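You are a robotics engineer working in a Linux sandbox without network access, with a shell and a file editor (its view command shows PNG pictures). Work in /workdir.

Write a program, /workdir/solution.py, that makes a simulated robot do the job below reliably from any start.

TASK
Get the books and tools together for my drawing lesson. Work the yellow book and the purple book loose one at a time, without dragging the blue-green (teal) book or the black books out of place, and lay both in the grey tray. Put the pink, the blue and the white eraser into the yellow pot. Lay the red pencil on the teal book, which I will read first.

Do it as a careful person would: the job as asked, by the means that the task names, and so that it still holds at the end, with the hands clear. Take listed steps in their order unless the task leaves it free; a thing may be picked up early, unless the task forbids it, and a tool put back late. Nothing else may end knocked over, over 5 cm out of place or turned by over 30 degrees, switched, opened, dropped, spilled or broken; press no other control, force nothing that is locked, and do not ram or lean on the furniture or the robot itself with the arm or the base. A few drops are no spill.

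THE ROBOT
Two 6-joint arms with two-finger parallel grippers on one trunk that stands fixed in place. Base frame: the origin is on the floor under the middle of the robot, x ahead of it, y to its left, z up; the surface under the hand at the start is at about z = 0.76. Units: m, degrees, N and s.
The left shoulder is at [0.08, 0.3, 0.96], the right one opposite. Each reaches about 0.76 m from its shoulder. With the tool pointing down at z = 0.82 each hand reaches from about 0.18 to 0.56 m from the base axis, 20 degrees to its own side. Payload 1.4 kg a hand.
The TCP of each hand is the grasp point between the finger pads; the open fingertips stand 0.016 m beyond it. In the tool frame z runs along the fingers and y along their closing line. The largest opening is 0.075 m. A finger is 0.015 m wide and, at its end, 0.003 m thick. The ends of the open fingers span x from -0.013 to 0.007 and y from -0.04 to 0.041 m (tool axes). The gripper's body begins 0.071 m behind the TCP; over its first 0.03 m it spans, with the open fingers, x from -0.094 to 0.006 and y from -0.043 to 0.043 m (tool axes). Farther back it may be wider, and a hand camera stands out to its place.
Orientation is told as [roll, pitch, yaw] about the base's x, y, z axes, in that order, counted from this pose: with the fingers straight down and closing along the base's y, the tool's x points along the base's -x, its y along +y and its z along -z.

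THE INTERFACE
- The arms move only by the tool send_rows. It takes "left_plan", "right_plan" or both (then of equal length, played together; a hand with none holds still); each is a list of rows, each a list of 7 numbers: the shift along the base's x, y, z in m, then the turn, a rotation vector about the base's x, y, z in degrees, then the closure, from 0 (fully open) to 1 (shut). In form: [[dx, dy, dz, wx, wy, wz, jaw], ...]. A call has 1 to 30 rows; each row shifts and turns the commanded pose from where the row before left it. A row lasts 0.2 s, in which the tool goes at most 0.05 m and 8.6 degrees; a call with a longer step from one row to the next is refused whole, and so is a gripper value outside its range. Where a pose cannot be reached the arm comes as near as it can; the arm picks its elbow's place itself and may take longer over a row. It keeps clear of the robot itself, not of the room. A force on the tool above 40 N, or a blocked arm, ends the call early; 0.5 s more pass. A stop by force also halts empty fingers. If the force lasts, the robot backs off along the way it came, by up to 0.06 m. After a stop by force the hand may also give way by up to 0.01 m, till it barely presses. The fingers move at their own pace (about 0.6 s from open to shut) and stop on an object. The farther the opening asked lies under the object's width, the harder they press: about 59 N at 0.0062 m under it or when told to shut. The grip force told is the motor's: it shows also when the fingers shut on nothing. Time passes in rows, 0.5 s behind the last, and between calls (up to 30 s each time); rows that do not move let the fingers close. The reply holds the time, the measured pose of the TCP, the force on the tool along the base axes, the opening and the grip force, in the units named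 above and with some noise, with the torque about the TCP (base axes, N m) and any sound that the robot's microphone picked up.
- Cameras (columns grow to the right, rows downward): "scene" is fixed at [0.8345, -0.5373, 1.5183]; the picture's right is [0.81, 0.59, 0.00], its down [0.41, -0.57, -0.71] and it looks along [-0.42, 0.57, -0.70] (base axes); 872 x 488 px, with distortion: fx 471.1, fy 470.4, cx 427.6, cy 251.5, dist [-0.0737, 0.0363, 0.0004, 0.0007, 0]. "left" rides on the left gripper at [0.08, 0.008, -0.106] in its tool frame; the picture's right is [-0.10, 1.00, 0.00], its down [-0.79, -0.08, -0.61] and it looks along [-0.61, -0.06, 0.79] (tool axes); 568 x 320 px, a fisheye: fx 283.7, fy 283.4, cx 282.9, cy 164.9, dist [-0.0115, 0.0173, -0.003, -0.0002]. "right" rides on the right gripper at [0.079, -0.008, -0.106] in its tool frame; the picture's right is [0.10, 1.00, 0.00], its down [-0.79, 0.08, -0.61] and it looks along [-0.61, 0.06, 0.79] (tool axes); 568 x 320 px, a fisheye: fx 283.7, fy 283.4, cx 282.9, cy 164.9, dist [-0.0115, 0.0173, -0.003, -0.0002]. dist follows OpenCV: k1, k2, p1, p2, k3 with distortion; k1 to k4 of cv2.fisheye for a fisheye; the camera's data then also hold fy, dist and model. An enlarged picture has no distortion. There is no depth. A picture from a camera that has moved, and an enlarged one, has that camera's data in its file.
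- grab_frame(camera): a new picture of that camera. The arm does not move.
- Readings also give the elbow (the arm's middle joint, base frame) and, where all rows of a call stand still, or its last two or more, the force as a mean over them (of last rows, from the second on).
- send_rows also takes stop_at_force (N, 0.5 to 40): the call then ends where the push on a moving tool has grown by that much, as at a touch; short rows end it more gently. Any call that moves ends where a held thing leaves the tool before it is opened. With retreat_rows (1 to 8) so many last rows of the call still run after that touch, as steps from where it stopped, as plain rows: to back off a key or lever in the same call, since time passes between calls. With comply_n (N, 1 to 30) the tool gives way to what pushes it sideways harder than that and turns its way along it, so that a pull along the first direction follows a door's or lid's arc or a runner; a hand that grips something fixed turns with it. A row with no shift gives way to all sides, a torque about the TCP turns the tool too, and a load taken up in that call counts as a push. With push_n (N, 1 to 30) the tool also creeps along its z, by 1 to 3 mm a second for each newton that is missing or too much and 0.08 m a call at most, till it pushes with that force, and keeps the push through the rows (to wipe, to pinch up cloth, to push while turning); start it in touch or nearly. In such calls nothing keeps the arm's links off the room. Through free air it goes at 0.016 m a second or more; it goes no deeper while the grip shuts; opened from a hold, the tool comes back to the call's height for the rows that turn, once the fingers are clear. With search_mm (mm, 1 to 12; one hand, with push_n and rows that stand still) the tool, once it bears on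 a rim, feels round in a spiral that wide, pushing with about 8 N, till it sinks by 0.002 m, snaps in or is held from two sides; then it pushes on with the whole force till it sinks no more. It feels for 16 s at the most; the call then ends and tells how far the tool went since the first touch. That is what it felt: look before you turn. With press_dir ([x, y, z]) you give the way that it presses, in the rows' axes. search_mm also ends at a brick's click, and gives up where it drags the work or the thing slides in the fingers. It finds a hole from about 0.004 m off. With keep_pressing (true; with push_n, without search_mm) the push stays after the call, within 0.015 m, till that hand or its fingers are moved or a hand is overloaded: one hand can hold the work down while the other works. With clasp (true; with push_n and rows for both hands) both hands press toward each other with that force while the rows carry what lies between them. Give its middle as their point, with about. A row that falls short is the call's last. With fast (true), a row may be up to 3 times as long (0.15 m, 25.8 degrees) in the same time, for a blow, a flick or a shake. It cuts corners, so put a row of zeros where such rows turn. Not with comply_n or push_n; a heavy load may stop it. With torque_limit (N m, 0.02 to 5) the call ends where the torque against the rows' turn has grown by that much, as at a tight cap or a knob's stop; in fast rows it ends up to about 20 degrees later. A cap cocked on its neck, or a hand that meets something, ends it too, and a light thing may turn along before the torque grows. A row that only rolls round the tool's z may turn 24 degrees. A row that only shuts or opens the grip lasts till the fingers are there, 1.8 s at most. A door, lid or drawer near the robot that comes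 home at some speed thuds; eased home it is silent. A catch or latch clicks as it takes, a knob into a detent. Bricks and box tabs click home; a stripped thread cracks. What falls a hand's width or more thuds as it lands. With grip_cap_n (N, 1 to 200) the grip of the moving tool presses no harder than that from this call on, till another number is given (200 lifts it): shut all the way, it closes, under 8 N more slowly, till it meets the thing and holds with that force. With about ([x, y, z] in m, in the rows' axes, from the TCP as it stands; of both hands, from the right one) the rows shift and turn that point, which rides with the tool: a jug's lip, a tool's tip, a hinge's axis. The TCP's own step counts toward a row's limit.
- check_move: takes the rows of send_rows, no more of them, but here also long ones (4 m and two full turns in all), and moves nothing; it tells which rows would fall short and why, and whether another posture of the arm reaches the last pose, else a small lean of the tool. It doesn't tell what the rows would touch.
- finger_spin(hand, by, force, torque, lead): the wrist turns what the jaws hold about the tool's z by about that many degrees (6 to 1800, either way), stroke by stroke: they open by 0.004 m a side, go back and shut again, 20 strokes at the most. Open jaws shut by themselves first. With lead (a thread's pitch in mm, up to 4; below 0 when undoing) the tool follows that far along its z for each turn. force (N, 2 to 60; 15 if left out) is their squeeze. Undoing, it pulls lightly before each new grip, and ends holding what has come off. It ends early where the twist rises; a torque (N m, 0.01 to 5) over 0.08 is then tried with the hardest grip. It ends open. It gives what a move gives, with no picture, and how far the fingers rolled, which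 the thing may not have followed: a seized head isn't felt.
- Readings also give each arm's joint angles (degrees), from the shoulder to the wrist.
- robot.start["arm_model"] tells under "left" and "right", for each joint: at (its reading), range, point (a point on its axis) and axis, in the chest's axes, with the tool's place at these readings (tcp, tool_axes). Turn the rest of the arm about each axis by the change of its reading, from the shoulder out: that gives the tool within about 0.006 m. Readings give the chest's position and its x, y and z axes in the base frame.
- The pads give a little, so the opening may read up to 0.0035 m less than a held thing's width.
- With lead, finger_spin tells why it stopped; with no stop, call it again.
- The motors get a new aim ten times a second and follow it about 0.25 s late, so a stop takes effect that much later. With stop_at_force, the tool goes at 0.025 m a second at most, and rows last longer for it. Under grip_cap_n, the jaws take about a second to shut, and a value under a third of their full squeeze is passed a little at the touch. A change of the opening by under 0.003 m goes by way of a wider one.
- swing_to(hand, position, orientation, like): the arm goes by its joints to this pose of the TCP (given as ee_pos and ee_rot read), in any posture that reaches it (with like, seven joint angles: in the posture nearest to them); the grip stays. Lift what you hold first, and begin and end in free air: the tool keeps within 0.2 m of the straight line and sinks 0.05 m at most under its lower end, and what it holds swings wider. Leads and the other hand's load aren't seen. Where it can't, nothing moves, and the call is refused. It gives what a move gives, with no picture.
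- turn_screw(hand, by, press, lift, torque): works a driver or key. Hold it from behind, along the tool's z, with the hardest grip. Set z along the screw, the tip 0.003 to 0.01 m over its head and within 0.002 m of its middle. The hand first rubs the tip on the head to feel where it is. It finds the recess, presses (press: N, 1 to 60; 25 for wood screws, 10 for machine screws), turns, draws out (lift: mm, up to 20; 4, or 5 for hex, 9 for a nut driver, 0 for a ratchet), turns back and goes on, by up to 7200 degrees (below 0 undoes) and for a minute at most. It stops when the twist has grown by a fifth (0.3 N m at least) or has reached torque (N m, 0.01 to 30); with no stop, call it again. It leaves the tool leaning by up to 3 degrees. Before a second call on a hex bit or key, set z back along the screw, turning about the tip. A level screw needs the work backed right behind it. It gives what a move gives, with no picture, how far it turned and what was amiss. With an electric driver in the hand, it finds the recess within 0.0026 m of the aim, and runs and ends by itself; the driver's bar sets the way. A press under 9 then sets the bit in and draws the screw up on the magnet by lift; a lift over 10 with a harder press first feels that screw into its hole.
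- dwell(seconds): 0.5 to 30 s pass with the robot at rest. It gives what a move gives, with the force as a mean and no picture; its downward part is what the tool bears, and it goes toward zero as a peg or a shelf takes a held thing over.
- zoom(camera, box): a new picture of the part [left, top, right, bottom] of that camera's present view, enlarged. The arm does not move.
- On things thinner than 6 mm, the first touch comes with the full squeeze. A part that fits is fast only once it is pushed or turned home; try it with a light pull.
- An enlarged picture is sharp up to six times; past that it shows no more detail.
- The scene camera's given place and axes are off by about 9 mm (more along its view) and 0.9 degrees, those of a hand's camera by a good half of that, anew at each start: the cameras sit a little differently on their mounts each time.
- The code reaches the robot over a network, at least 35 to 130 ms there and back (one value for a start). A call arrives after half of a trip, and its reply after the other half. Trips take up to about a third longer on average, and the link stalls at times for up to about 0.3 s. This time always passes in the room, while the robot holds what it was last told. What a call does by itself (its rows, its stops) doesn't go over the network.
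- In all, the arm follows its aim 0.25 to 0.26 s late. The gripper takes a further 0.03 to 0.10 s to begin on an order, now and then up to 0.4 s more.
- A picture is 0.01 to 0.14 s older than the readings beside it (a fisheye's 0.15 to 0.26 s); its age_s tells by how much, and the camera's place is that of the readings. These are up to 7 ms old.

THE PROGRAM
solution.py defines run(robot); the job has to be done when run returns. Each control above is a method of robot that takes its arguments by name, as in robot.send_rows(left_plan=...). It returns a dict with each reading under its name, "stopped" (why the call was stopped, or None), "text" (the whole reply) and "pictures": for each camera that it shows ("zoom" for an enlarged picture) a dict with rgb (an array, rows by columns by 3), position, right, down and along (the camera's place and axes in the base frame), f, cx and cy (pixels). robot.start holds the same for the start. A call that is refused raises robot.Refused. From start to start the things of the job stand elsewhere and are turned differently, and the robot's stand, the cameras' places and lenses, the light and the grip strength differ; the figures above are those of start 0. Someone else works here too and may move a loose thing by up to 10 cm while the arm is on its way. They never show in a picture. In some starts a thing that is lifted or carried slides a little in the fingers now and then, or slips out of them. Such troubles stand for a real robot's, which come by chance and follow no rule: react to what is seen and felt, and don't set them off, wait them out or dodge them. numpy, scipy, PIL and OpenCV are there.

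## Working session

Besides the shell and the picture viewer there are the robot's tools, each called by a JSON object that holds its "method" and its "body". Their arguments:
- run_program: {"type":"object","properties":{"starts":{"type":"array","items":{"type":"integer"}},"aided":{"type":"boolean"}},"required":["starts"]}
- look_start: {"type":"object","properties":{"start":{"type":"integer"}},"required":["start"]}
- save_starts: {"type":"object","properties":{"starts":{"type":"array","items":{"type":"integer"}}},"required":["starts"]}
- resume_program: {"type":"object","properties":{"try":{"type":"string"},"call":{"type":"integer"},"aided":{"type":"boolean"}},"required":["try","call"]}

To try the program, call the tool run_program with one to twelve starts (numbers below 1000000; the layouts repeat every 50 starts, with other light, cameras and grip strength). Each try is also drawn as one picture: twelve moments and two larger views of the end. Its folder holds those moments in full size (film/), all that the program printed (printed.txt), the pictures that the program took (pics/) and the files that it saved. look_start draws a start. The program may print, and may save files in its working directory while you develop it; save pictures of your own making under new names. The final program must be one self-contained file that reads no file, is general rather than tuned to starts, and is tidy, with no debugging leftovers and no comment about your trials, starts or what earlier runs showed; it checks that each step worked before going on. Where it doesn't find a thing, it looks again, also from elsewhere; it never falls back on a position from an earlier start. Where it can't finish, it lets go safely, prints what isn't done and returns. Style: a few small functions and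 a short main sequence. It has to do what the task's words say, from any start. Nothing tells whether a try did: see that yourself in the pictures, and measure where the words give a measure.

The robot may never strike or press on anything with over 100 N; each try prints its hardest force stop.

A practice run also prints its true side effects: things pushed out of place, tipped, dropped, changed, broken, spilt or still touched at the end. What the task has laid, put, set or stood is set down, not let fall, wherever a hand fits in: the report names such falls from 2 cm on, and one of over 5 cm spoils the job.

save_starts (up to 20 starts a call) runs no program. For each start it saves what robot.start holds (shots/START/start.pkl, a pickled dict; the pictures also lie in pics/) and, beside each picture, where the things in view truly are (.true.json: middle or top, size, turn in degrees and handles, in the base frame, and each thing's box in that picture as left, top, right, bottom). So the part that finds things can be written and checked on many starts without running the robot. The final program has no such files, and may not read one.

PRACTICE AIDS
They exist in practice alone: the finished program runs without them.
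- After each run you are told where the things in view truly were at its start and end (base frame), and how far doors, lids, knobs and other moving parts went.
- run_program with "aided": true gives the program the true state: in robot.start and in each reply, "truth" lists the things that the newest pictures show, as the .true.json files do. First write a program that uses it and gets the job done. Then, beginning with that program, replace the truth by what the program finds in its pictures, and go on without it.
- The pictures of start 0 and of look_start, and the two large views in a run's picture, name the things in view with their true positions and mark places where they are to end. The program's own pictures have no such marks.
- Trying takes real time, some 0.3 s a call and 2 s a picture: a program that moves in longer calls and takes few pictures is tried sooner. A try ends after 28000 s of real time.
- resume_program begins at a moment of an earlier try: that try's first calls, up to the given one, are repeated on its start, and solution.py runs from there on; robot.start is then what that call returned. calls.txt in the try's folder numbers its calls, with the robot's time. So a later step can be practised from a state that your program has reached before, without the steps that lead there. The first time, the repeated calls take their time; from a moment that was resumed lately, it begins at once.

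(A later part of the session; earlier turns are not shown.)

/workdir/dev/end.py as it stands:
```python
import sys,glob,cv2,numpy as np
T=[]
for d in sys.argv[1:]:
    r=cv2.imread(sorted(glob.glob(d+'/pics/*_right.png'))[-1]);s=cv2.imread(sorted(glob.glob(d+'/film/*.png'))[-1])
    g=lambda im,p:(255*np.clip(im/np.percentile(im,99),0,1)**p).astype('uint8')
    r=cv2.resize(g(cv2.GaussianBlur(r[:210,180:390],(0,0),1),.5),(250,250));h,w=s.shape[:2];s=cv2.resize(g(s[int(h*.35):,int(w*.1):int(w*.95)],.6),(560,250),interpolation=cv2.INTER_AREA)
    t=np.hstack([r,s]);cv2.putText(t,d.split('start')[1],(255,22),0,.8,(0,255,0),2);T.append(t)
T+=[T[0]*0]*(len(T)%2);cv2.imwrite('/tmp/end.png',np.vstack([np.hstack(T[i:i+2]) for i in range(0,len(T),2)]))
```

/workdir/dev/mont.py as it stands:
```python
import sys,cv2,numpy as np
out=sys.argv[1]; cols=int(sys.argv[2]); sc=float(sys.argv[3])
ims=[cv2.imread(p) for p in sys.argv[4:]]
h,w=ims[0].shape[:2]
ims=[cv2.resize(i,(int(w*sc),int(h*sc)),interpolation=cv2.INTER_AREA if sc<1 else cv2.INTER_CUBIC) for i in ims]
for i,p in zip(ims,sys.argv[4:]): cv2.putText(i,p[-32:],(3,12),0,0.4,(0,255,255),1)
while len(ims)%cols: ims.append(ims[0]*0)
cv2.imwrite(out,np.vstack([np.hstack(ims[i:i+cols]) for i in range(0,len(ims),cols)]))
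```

View /tmp/end.png

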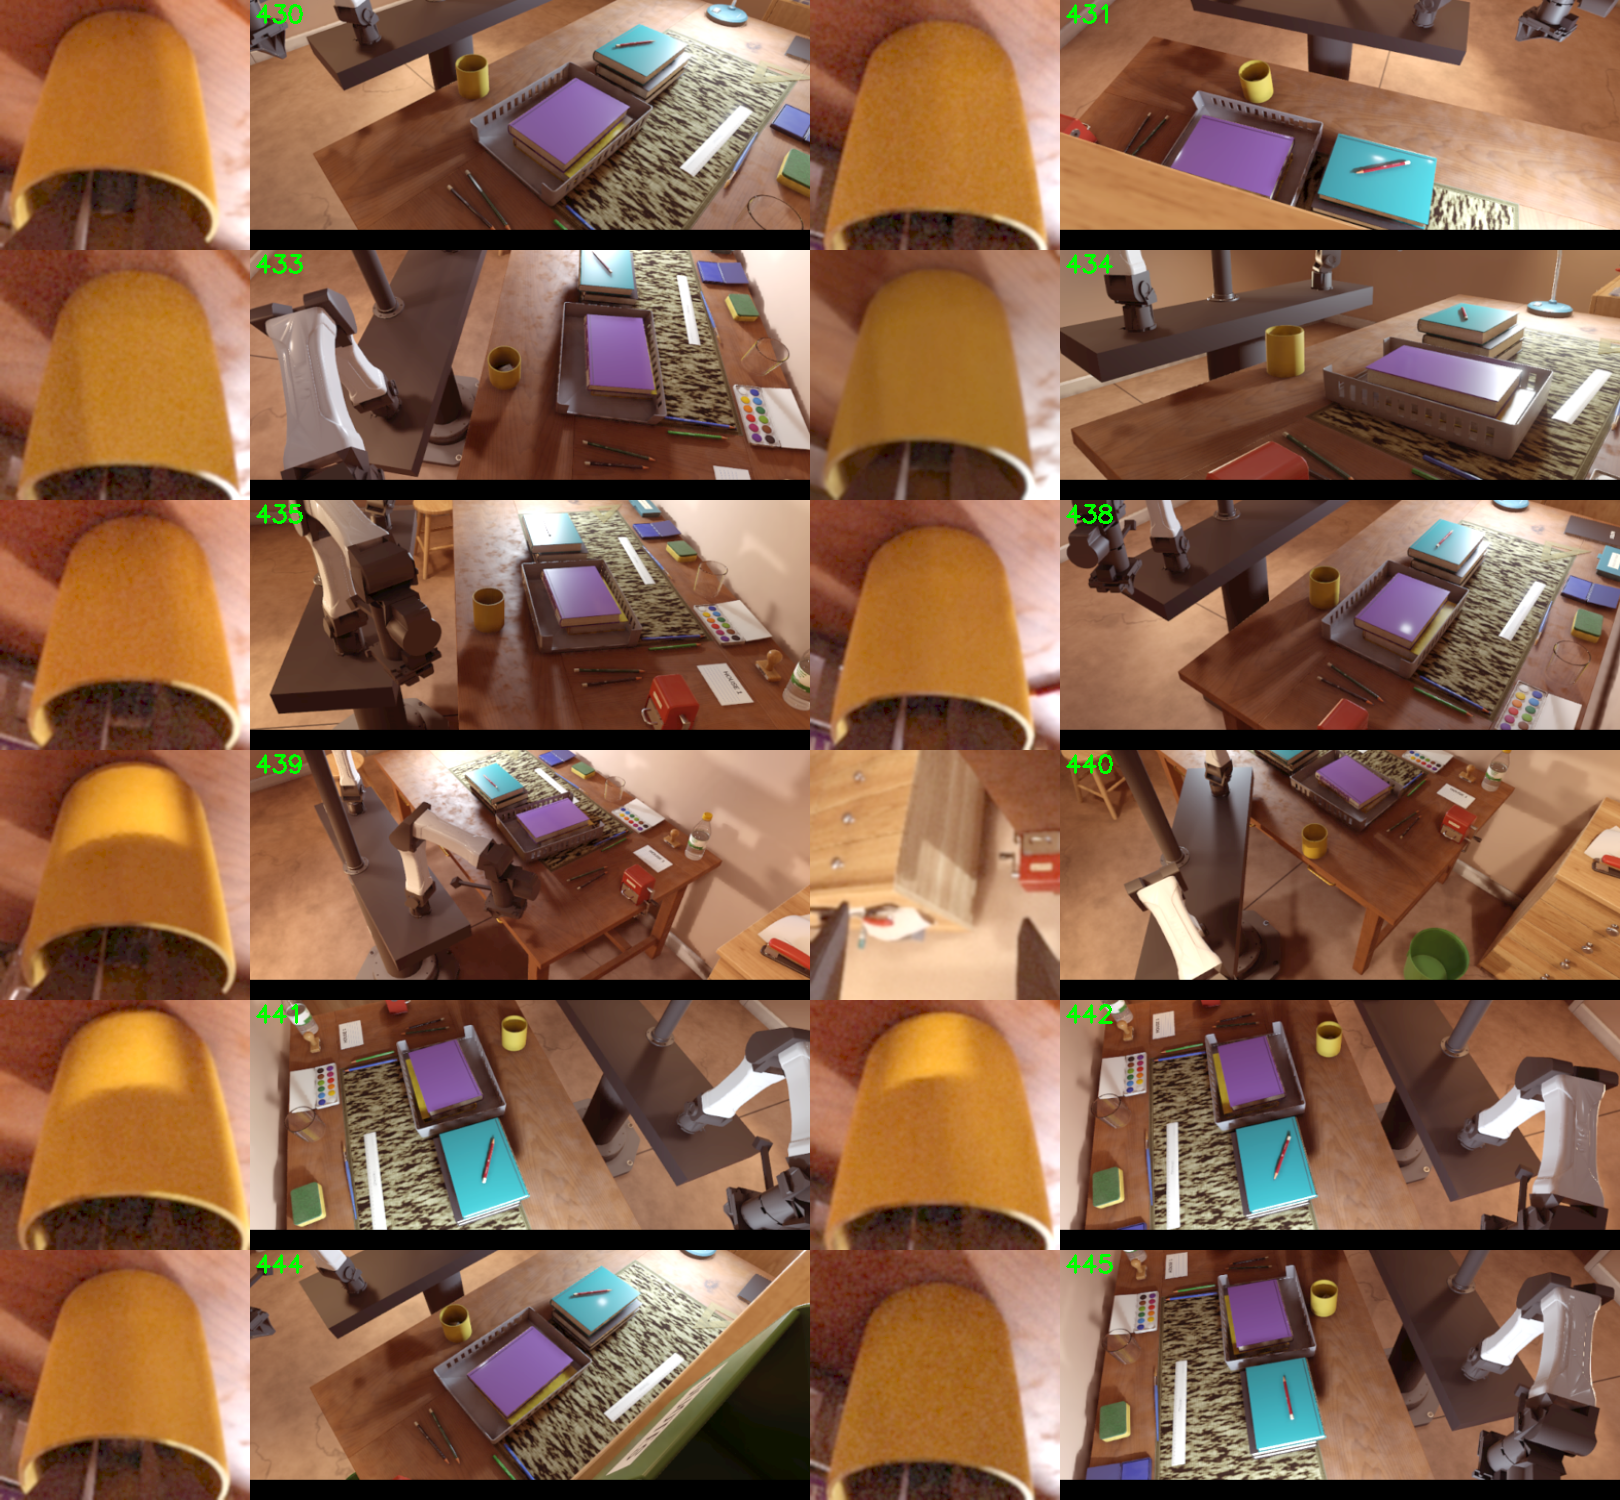

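{"method": "run_program", "body": {"starts": [446,447,448,449,499,490]}}

```text
start 446: the program ran to its end; ended at 631 s after 328 calls; force stops 0; side effects: none; picture: runs/051_start446/film.png
truly, at the start (base frame, m): book middle [0.57, 0.172, 0.913], turned 5.0 degrees; drawing tray middle [0.62, -0.15, 0.792], turned 0.0 degrees; book middle [0.59, 0.172, 0.879], turned 5.0 degrees; big eraser middle [0.328, 0.005, 0.766], turned -34.0 degrees; pencil pot middle [0.422, -0.17, 0.81], turned -102.0 degrees; eraser middle [0.434, -0.413, 0.766], turned 118.0 degrees; small eraser middle [0.352, -0.362, 0.765], turned 120.0 degrees; two B pencil middle [0.325, -0.138, 0.764], turned 114.0 degrees; book middle [0.61, 0.18, 0.845], turned 5.0 degrees; book middle [0.63, 0.176, 0.811], turned 5.0 degrees; book middle [0.63, 0.18, 0.777], turned 5.0 degrees; hard pencil middle [0.65, -0.4, 0.764], turned -8.0 degrees; soft pencil middle [0.645, -0.435, 0.764], turned 3.0 degrees; shavings drawer middle [0.716, -0.565, 0.781], slid to 0.0 (shut 0.0, open 0.05)
truly, at the end (base frame, m): book middle [0.654, -0.141, 0.781], turned 2.0 degrees; drawing tray middle [0.62, -0.15, 0.792], turned 0.0 degrees; book middle [0.631, -0.147, 0.815], turned 4.0 degrees; pencil pot middle [0.423, -0.17, 0.81], turned -102.0 degrees; eraser middle [0.423, -0.171, 0.795], turned -170.0 degrees; two B pencil middle [0.59, 0.185, 0.866], turned 121.0 degrees; book middle [0.61, 0.18, 0.845], turned 4.0 degrees
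truly, parts that move: shavings drawer slides from 0 (shut) to 50 (open) mm: 0 at the start, 0 to 0 on the way, 0 at the end; instrument drawer slides from 0 (shut) to 320 (open) mm: 0 at the start, 0 to 0 on the way, 0 at the end; eraser drawer slides from 0 (shut) to 320 (open) mm: 0 at the start, 0 to 0 on the way, 0 at the end; lamp head turns from -25 (shut) to 20 (open) degrees: 0 at the start, 0 to 0 on the way, 0 at the end; lamp switch turns from -10 (shut) to 10 (open) degrees: 10 at the start, 10 to 10 on the way, 10 at the end; pencil drawer slides from 0 (shut) to 320 (open) mm: 0 at the start, 0 to 0 on the way, 0 at the end; sharpener crank turns from 0 (shut) to 360 (open) degrees: 0 at the start, 0 to 0 on the way, 0 at the end
Not in its place: nothing

start 447: the program ran to its end; ended at 637 s after 334 calls; force stops 0; side effects: none; picture: runs/051_start447/film.png
truly, at the start (base frame, m): book middle [0.62, 0.272, 0.913], turned 5.0 degrees; drawing tray middle [0.667, -0.068, 0.792], turned 2.0 degrees; book middle [0.64, 0.272, 0.879], turned 5.0 degrees; big eraser middle [0.461, 0.075, 0.766], turned -77.0 degrees; pencil pot middle [0.453, -0.1, 0.81], turned -30.0 degrees; eraser middle [0.484, -0.226, 0.766], turned 9.0 degrees; small eraser middle [0.402, -0.273, 0.765], turned -40.0 degrees; two B pencil middle [0.398, 0.073, 0.764], turned 71.0 degrees; book middle [0.66, 0.28, 0.845], turned 5.0 degrees; book middle [0.68, 0.276, 0.811], turned 5.0 degrees; book middle [0.68, 0.28, 0.777], turned 5.0 degrees; soft pencil middle [0.695, -0.335, 0.764], turned 3.0 degrees; hard pencil middle [0.7, -0.3, 0.764], turned -8.0 degrees; shavings drawer middle [0.766, -0.465, 0.781], slid to 0.0 (shut 0.0, open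 0.05); sharpener crank middle [0.77, -0.534, 0.819], turned to 0.0 degrees (shut 0.0, open 360.0)
truly, at the end (base frame, m): book middle [0.703, -0.059, 0.781], turned -55.0 degrees; drawing tray middle [0.667, -0.068, 0.792], turned 2.0 degrees; book middle [0.685, -0.059, 0.815], turned -19.0 degrees; pencil pot middle [0.453, -0.101, 0.81], turned -28.0 degrees; two B pencil middle [0.646, 0.274, 0.866], turned -120.0 degrees; book middle [0.66, 0.28, 0.845], turned 4.0 degrees
truly, parts that move: shavings drawer slides from 0 (shut) to 50 (open) mm: 0 at the start, 0 to 0 on the way, 0 at the end; sharpener crank turns from 0 (shut) to 360 (open) degrees: 0 at the start, 0 to 0 on the way, 0 at the end; eraser drawer slides from 0 (shut) to 320 (open) mm: 0 at the start, 0 to 0 on the way, 0 at the end; instrument drawer slides from 0 (shut) to 320 (open) mm: 0 at the start, 0 to 0 on the way, 0 at the end; lamp head turns from -25 (shut) to 20 (open) degrees: 0 at the start, 0 to 0 on the way, 0 at the end
Not in its place: nothing

start 448: the program ran to its end; ended at 595 s after 326 calls; force stops 0; side effects: none; picture: runs/051_start448/film.png
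truly, at the start (base frame, m): book middle [0.52, 0.222, 0.913], turned 5.0 degrees; drawing tray middle [0.57, -0.1, 0.792], turned 0.0 degrees; book middle [0.54, 0.222, 0.879], turned 5.0 degrees; big eraser middle [0.362, 0.011, 0.766], turned -3.0 degrees; pencil pot middle [0.322, -0.088, 0.81], turned -87.0 degrees; eraser middle [0.304, -0.177, 0.766], turned 115.0 degrees; small eraser middle [0.311, -0.386, 0.765], turned -150.0 degrees; two B pencil middle [0.28, 0.106, 0.764], turned 154.0 degrees; book middle [0.56, 0.23, 0.845], turned 5.0 degrees; hard pencil middle [0.6, -0.35, 0.764], turned -8.0 degrees; soft pencil middle [0.595, -0.385, 0.764], turned 3.0 degrees; book middle [0.58, 0.226, 0.811], turned 5.0 degrees; book middle [0.58, 0.23, 0.777], turned 5.0 degrees; shavings drawer middle [0.666, -0.515, 0.781], slid to 0.0 (shut 0.0, open 0.05); sharpener crank middle [0.67, -0.584, 0.819], turned to 0.0 degrees (shut 0.0, open 360.0); colour pencil middle [0.79, -0.285, 0.764], turned 1.0 degrees
truly, at the end (base frame, m): book middle [0.611, -0.089, 0.781], turned -145.0 degrees; drawing tray middle [0.571, -0.1, 0.792], turned 0.0 degrees; book middle [0.594, -0.093, 0.815], turned -17.0 degrees; pencil pot middle [0.322, -0.088, 0.81], turned -87.0 degrees; two B pencil middle [0.549, 0.233, 0.866], turned 60.0 degrees; book middle [0.56, 0.23, 0.845], turned -40.0 degrees
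truly, parts that move: shavings drawer slides from 0 (shut) to 50 (open) mm: 0 at the start, 0 to 0 on the way, 0 at the end; sharpener crank turns from 0 (shut) to 360 (open) degrees: 0 at the start, 0 to 0 on the way, 0 at the end; instrument drawer slides from 0 (shut) to 320 (open) mm: 0 at the start, 0 to 0 on the way, 0 at the end; eraser drawer slides from 0 (shut) to 320 (open) mm: 0 at the start, 0 to 0 on the way, 0 at the end; lamp head turns from -25 (shut) to 20 (open) degrees: 0 at the start, 0 to 0 on the way, 0 at the end
Not in its place: nothing

start 449: the program ran to its end; ended at 745 s after 407 calls; force stops 0; side effects: none; picture: runs/051_start449/film.png
truly, at the start (base frame, m): book middle [0.52, 0.222, 0.913], turned 5.0 degrees; drawing tray middle [0.57, -0.1, 0.792], turned 0.0 degrees; book middle [0.54, 0.222, 0.879], turned 5.0 degrees; big eraser middle [0.343, -0.009, 0.766], turned 40.0 degrees; pencil pot middle [0.294, -0.146, 0.81], turned 15.0 degrees; eraser middle [0.476, -0.33, 0.766], turned -116.0 degrees; small eraser middle [0.344, -0.292, 0.765], turned 47.0 degrees; two B pencil middle [0.312, 0.112, 0.764], turned 135.0 degrees; book middle [0.56, 0.23, 0.845], turned 5.0 degrees; hard pencil middle [0.6, -0.35, 0.764], turned -8.0 degrees; soft pencil middle [0.595, -0.385, 0.764], turned 3.0 degrees; book middle [0.58, 0.226, 0.811], turned 5.0 degrees; book middle [0.58, 0.23, 0.777], turned 5.0 degrees; shavings drawer middle [0.666, -0.515, 0.781], slid to 0.0 (shut 0.0, open 0.05); sharpener crank middle [0.67, -0.584, 0.819], turned to 0.0 degrees (shut 0.0, open 360.0); colour pencil middle [0.79, -0.285, 0.764], turned 1.0 degrees
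truly, at the end (base frame, m): book middle [0.606, -0.087, 0.781], turned -49.0 degrees; drawing tray middle [0.57, -0.1, 0.792], turned 0.0 degrees; book middle [0.586, -0.087, 0.815], turned -22.0 degrees; pencil pot middle [0.289, -0.15, 0.81], turned 14.0 degrees; two B pencil middle [0.544, 0.232, 0.866], turned -90.0 degrees; book middle [0.56, 0.23, 0.845], turned -40.0 degrees
truly, parts that move: shavings drawer slides from 0 (shut) to 50 (open) mm: 0 at the start, 0 to 0 on the way, 0 at the end; sharpener crank turns from 0 (shut) to 360 (open) degrees: 0 at the start, 0 to 0 on the way, 0 at the end; instrument drawer slides from 0 (shut) to 320 (open) mm: 0 at the start, 0 to 0 on the way, 0 at the end; eraser drawer slides from 0 (shut) to 320 (open) mm: 0 at the start, 0 to 0 on the way, 0 at the end; pencil drawer slides from 0 (shut) to 320 (open) mm: 0 at the start, 0 to 0 on the way, 0 at the end
Trouble: something is in the way of the right hand
Trouble: something is in the way of the right hand
Not in its place: nothing

start 499: the program ran to its end; ended at 600 s after 324 calls; force stops 0; side effects: none; picture: runs/051_start499/film.png
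truly, at the start (base frame, m): book middle [0.52, 0.222, 0.913], turned 5.0 degrees; drawing tray middle [0.57, -0.1, 0.792], turned 0.0 degrees; book middle [0.54, 0.222, 0.879], turned 5.0 degrees; big eraser middle [0.343, -0.009, 0.766], turned 40.0 degrees; pencil pot middle [0.294, -0.146, 0.81], turned 15.0 degrees; eraser middle [0.476, -0.33, 0.766], turned -116.0 degrees; small eraser middle [0.344, -0.292, 0.765], turned 47.0 degrees; two B pencil middle [0.312, 0.112, 0.764], turned 135.0 degrees; book middle [0.56, 0.23, 0.845], turned 5.0 degrees; hard pencil middle [0.6, -0.35, 0.764], turned -8.0 degrees; soft pencil middle [0.595, -0.385, 0.764], turned 3.0 degrees; book middle [0.58, 0.226, 0.811], turned 5.0 degrees; book middle [0.58, 0.23, 0.777], turned 5.0 degrees; shavings drawer middle [0.666, -0.515, 0.781], slid to 0.0 (shut 0.0, open 0.05); sharpener crank middle [0.67, -0.584, 0.819], turned to 0.0 degrees (shut 0.0, open 360.0); colour pencil middle [0.79, -0.285, 0.764], turned 1.0 degrees
truly, at the end (base frame, m): book middle [0.6, -0.089, 0.781], turned -35.0 degrees; drawing tray middle [0.57, -0.1, 0.792], turned 0.0 degrees; book middle [0.581, -0.089, 0.815], turned -19.0 degrees; pencil pot middle [0.293, -0.146, 0.81], turned 14.0 degrees; two B pencil middle [0.543, 0.228, 0.866], turned -90.0 degrees; book middle [0.56, 0.23, 0.845], turned -44.0 degrees
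truly, parts that move: shavings drawer slides from 0 (shut) to 50 (open) mm: 0 at the start, 0 to 0 on the way, 0 at the end; sharpener crank turns from 0 (shut) to 360 (open) degrees: 0 at the start, 0 to 0 on the way, 0 at the end; instrument drawer slides from 0 (shut) to 320 (open) mm: 0 at the start, 0 to 0 on the way, 0 at the end; lamp switch turns from -10 (shut) to 10 (open) degrees: 10 at the start, 10 to 10 on the way, 10 at the end; eraser drawer slides from 0 (shut) to 320 (open) mm: 0 at the start, 0 to 0 on the way, 0 at the end; pencil drawer slides from 0 (shut) to 320 (open) mm: 0 at the start, 0 to 0 on the way, 0 at the end
Not in its place: nothing

start 490: the program ran to its end; ended at 580 s after 330 calls; force stops 0; side effects: none; picture: runs/051_start490/film.png
truly, at the start (base frame, m): book middle [0.246, 0.56, 0.913], turned 50.0 degrees; drawing tray middle [0.509, 0.368, 0.792], turned 45.0 degrees; book middle [0.26, 0.574, 0.879], turned 50.0 degrees; big eraser middle [0.231, 0.375, 0.766], turned 101.0 degrees; pencil pot middle [0.381, 0.091, 0.81], turned 55.0 degrees; eraser middle [0.547, 0.029, 0.766], turned -77.0 degrees; small eraser middle [0.483, 0.047, 0.765], turned 115.0 degrees; two B pencil middle [0.288, 0.221, 0.764], turned -30.0 degrees; book middle [0.269, 0.594, 0.845], turned 50.0 degrees; book middle [0.286, 0.605, 0.811], turned 50.0 degrees; book middle [0.283, 0.608, 0.777], turned 50.0 degrees; instrument drawer middle [0.245, 0.457, 0.659], slid to 0.0 (shut 0.0, open 0.32)
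truly, at the end (base frame, m): book middle [0.546, 0.392, 0.781], turned -152.0 degrees; drawing tray middle [0.51, 0.369, 0.792], turned 45.0 degrees; book middle [0.538, 0.383, 0.815], turned -160.0 degrees; pencil pot middle [0.382, 0.091, 0.81], turned 55.0 degrees; two B pencil middle [0.247, 0.596, 0.866], turned 134.0 degrees; book middle [0.269, 0.594, 0.845], turned 49.0 degrees; book middle [0.286, 0.605, 0.811], turned 51.0 degrees; book middle [0.283, 0.608, 0.777], turned 51.0 degrees; instrument drawer middle [0.245, 0.457, 0.659], slid to 0.0 (shut 0.0, open 0.32)
truly, parts that move: instrument drawer slides from 0 (shut) to 320 (open) mm: 0 at the start, 0 to 0 on the way, 0 at the end; eraser drawer slides from 0 (shut) to 320 (open) mm: 0 at the start, 0 to 0 on the way, 0 at the end; shavings drawer slides from 0 (shut) to 50 (open) mm: 0 at the start, 0 to 0 on the way, 0 at the end; sharpener crank turns from 0 (shut) to 360 (open) degrees: 0 at the start, 0 to 0 on the way, 0 at the end
Not in its place: nothing
```

```bash
cd /workdir; python dev/end.py runs/051_start*; ls runs/051_start449/pics | grep png | sed -n '40,200p' | tr '\n' ' '; cmp solution.py /tmp/solution_047.py && echo same; grep -nE "open\(|truth|DBG|pickle|imwrite" solution.py
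```

```text
216_right.png 220_right.png 223_right.png 227_right.png 239_right.png 262_right.png 265_right.png 268_right.png 272_right.png 283_right.png 303_right.png 306_right.png 309_right.png 314_right.png 325_right.png 334_right.png 341_right.png 344_right.png 347_right.png 351_right.png 362_right.png 370_right.png 378_right.png 381_right.png 384_right.png 388_right.png 400_right.png 410_right.png 418_left.png 421_left.png 424_left.png 428_left.png 453_left.png same
```

View /tmp/end.png

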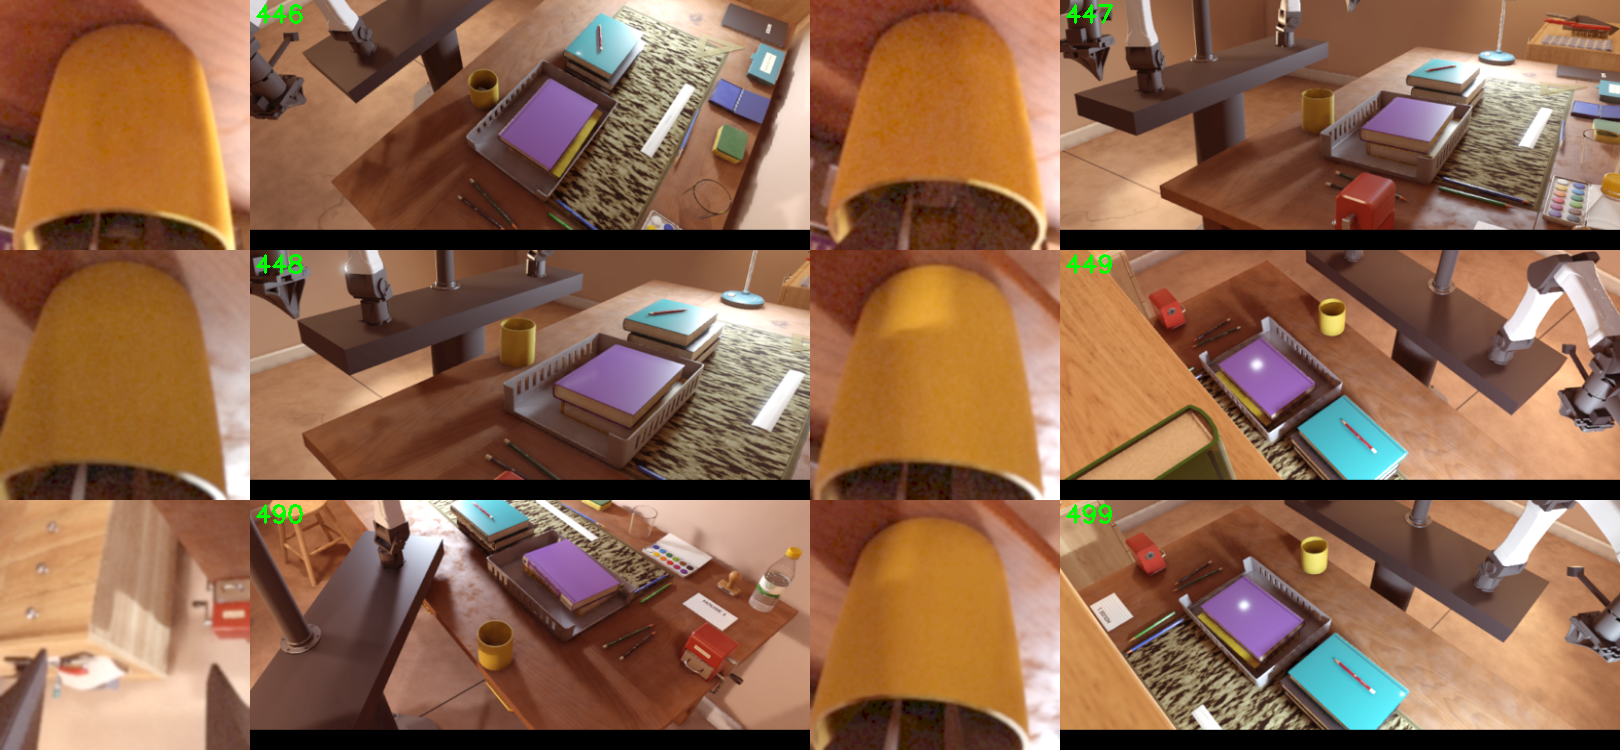

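```bash
cd /workdir/runs/051_start449/pics && python /workdir/dev/mont.py /tmp/m.png 3 0.8 227_right.png 239_right.png 272_right.png 283_right.png 314_right.png 325_right.png 334_right.png 362_right.png 370_right.png 388_right.png 400_right.png 410_right.png; cd /workdir; for r in runs/04[789]_* runs/05[01]_*; do n=$(grep -c Trouble $r/printed.txt); [ $n -gt 0 ] && echo "$r: $(grep Trouble $r/printed.txt | cut -c10-60 | tr '\n' ';')"; done; ls -d runs/04[789]_* runs/05[01]_* | sed 's/.*start//' | awk '{print $1%50}' | sort -nu | wc -l
```

```text
runs/047_start255: the blue eraser is not in the fingers;
runs/047_start282: the red pencil is not in the fingers;
runs/047_start293: the pink eraser has moved;
runs/047_start303: the blue eraser has moved;
runs/047_start390: stopped in row 4 (left hand): the force on the tool;the yellow book does not lie on the pile;the pink eraser is not in the fingers;the left arm does not reach;the pink eraser has moved;the pink eraser is not to be seen;the pink eraser is not to be seen;the pink eraser is not to be seen;the pink eraser is not to be seen;
runs/048_start400: the blue eraser is not in the fingers;
runs/048_start401: the pink eraser is not in the fingers;
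runs/048_start409: the blue eraser has moved;
runs/048_start414: the book slipped out of the fingers;
runs/049_start416: the red pencil is not in the fingers;
runs/049_start417: something is in the way of the right hand;
runs/049_start422: the blue eraser has moved;
runs/049_start424: the blue eraser is not in the fingers;
runs/049_start425: the pink eraser has moved;
runs/050_start439: the red pencil is not in the fingers;
runs/050_start444: the pink eraser has moved;
runs/051_start449: something is in the way of the right hand;something is in the way of the right hand;
50
```

View /tmp/m.png

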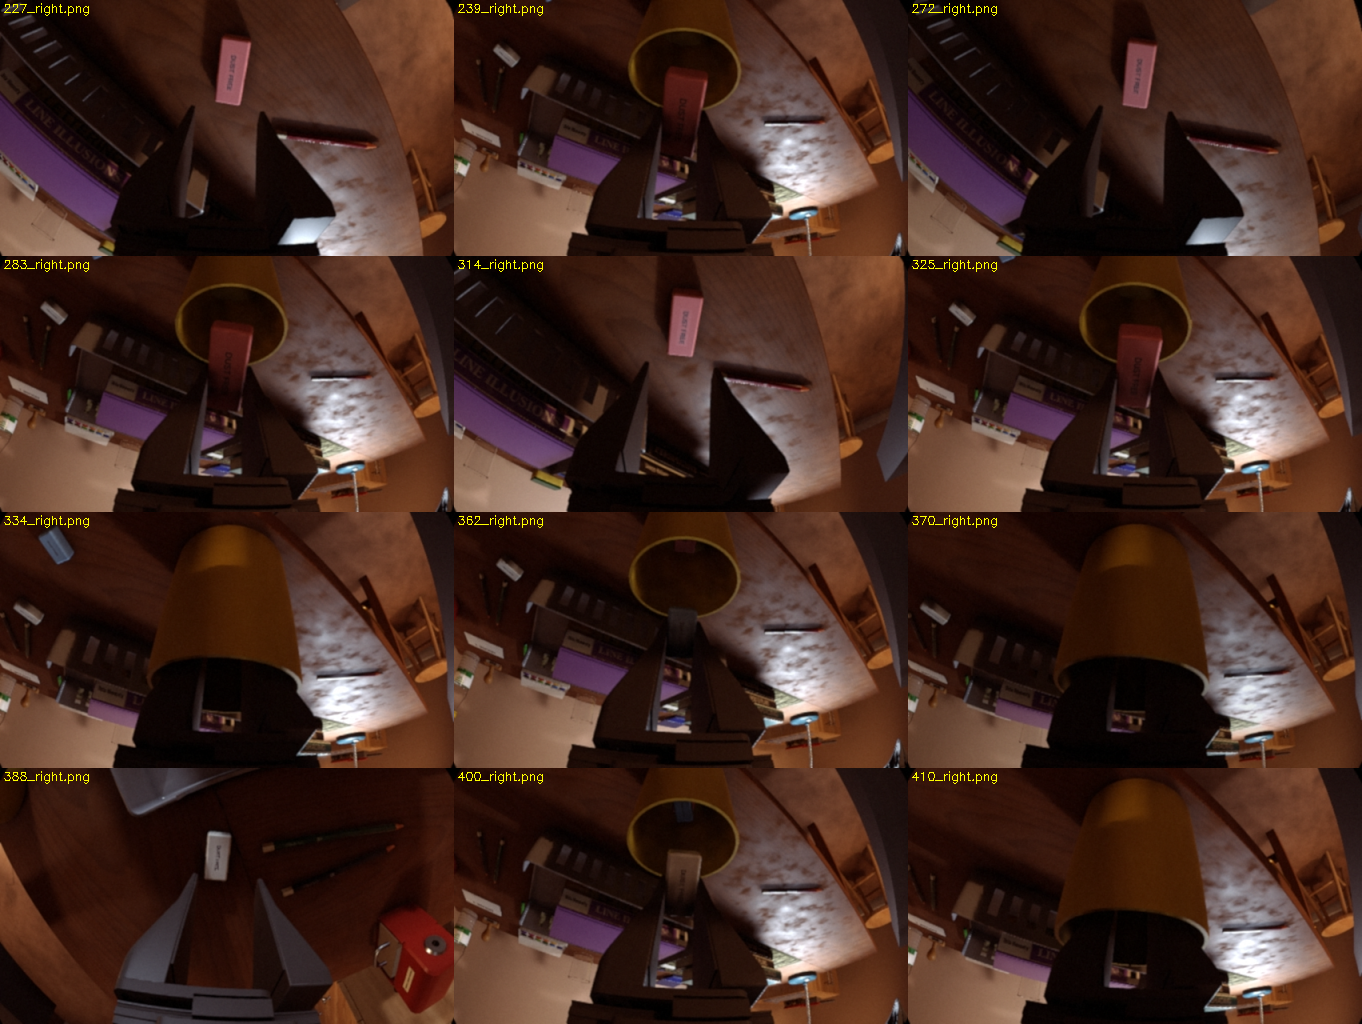

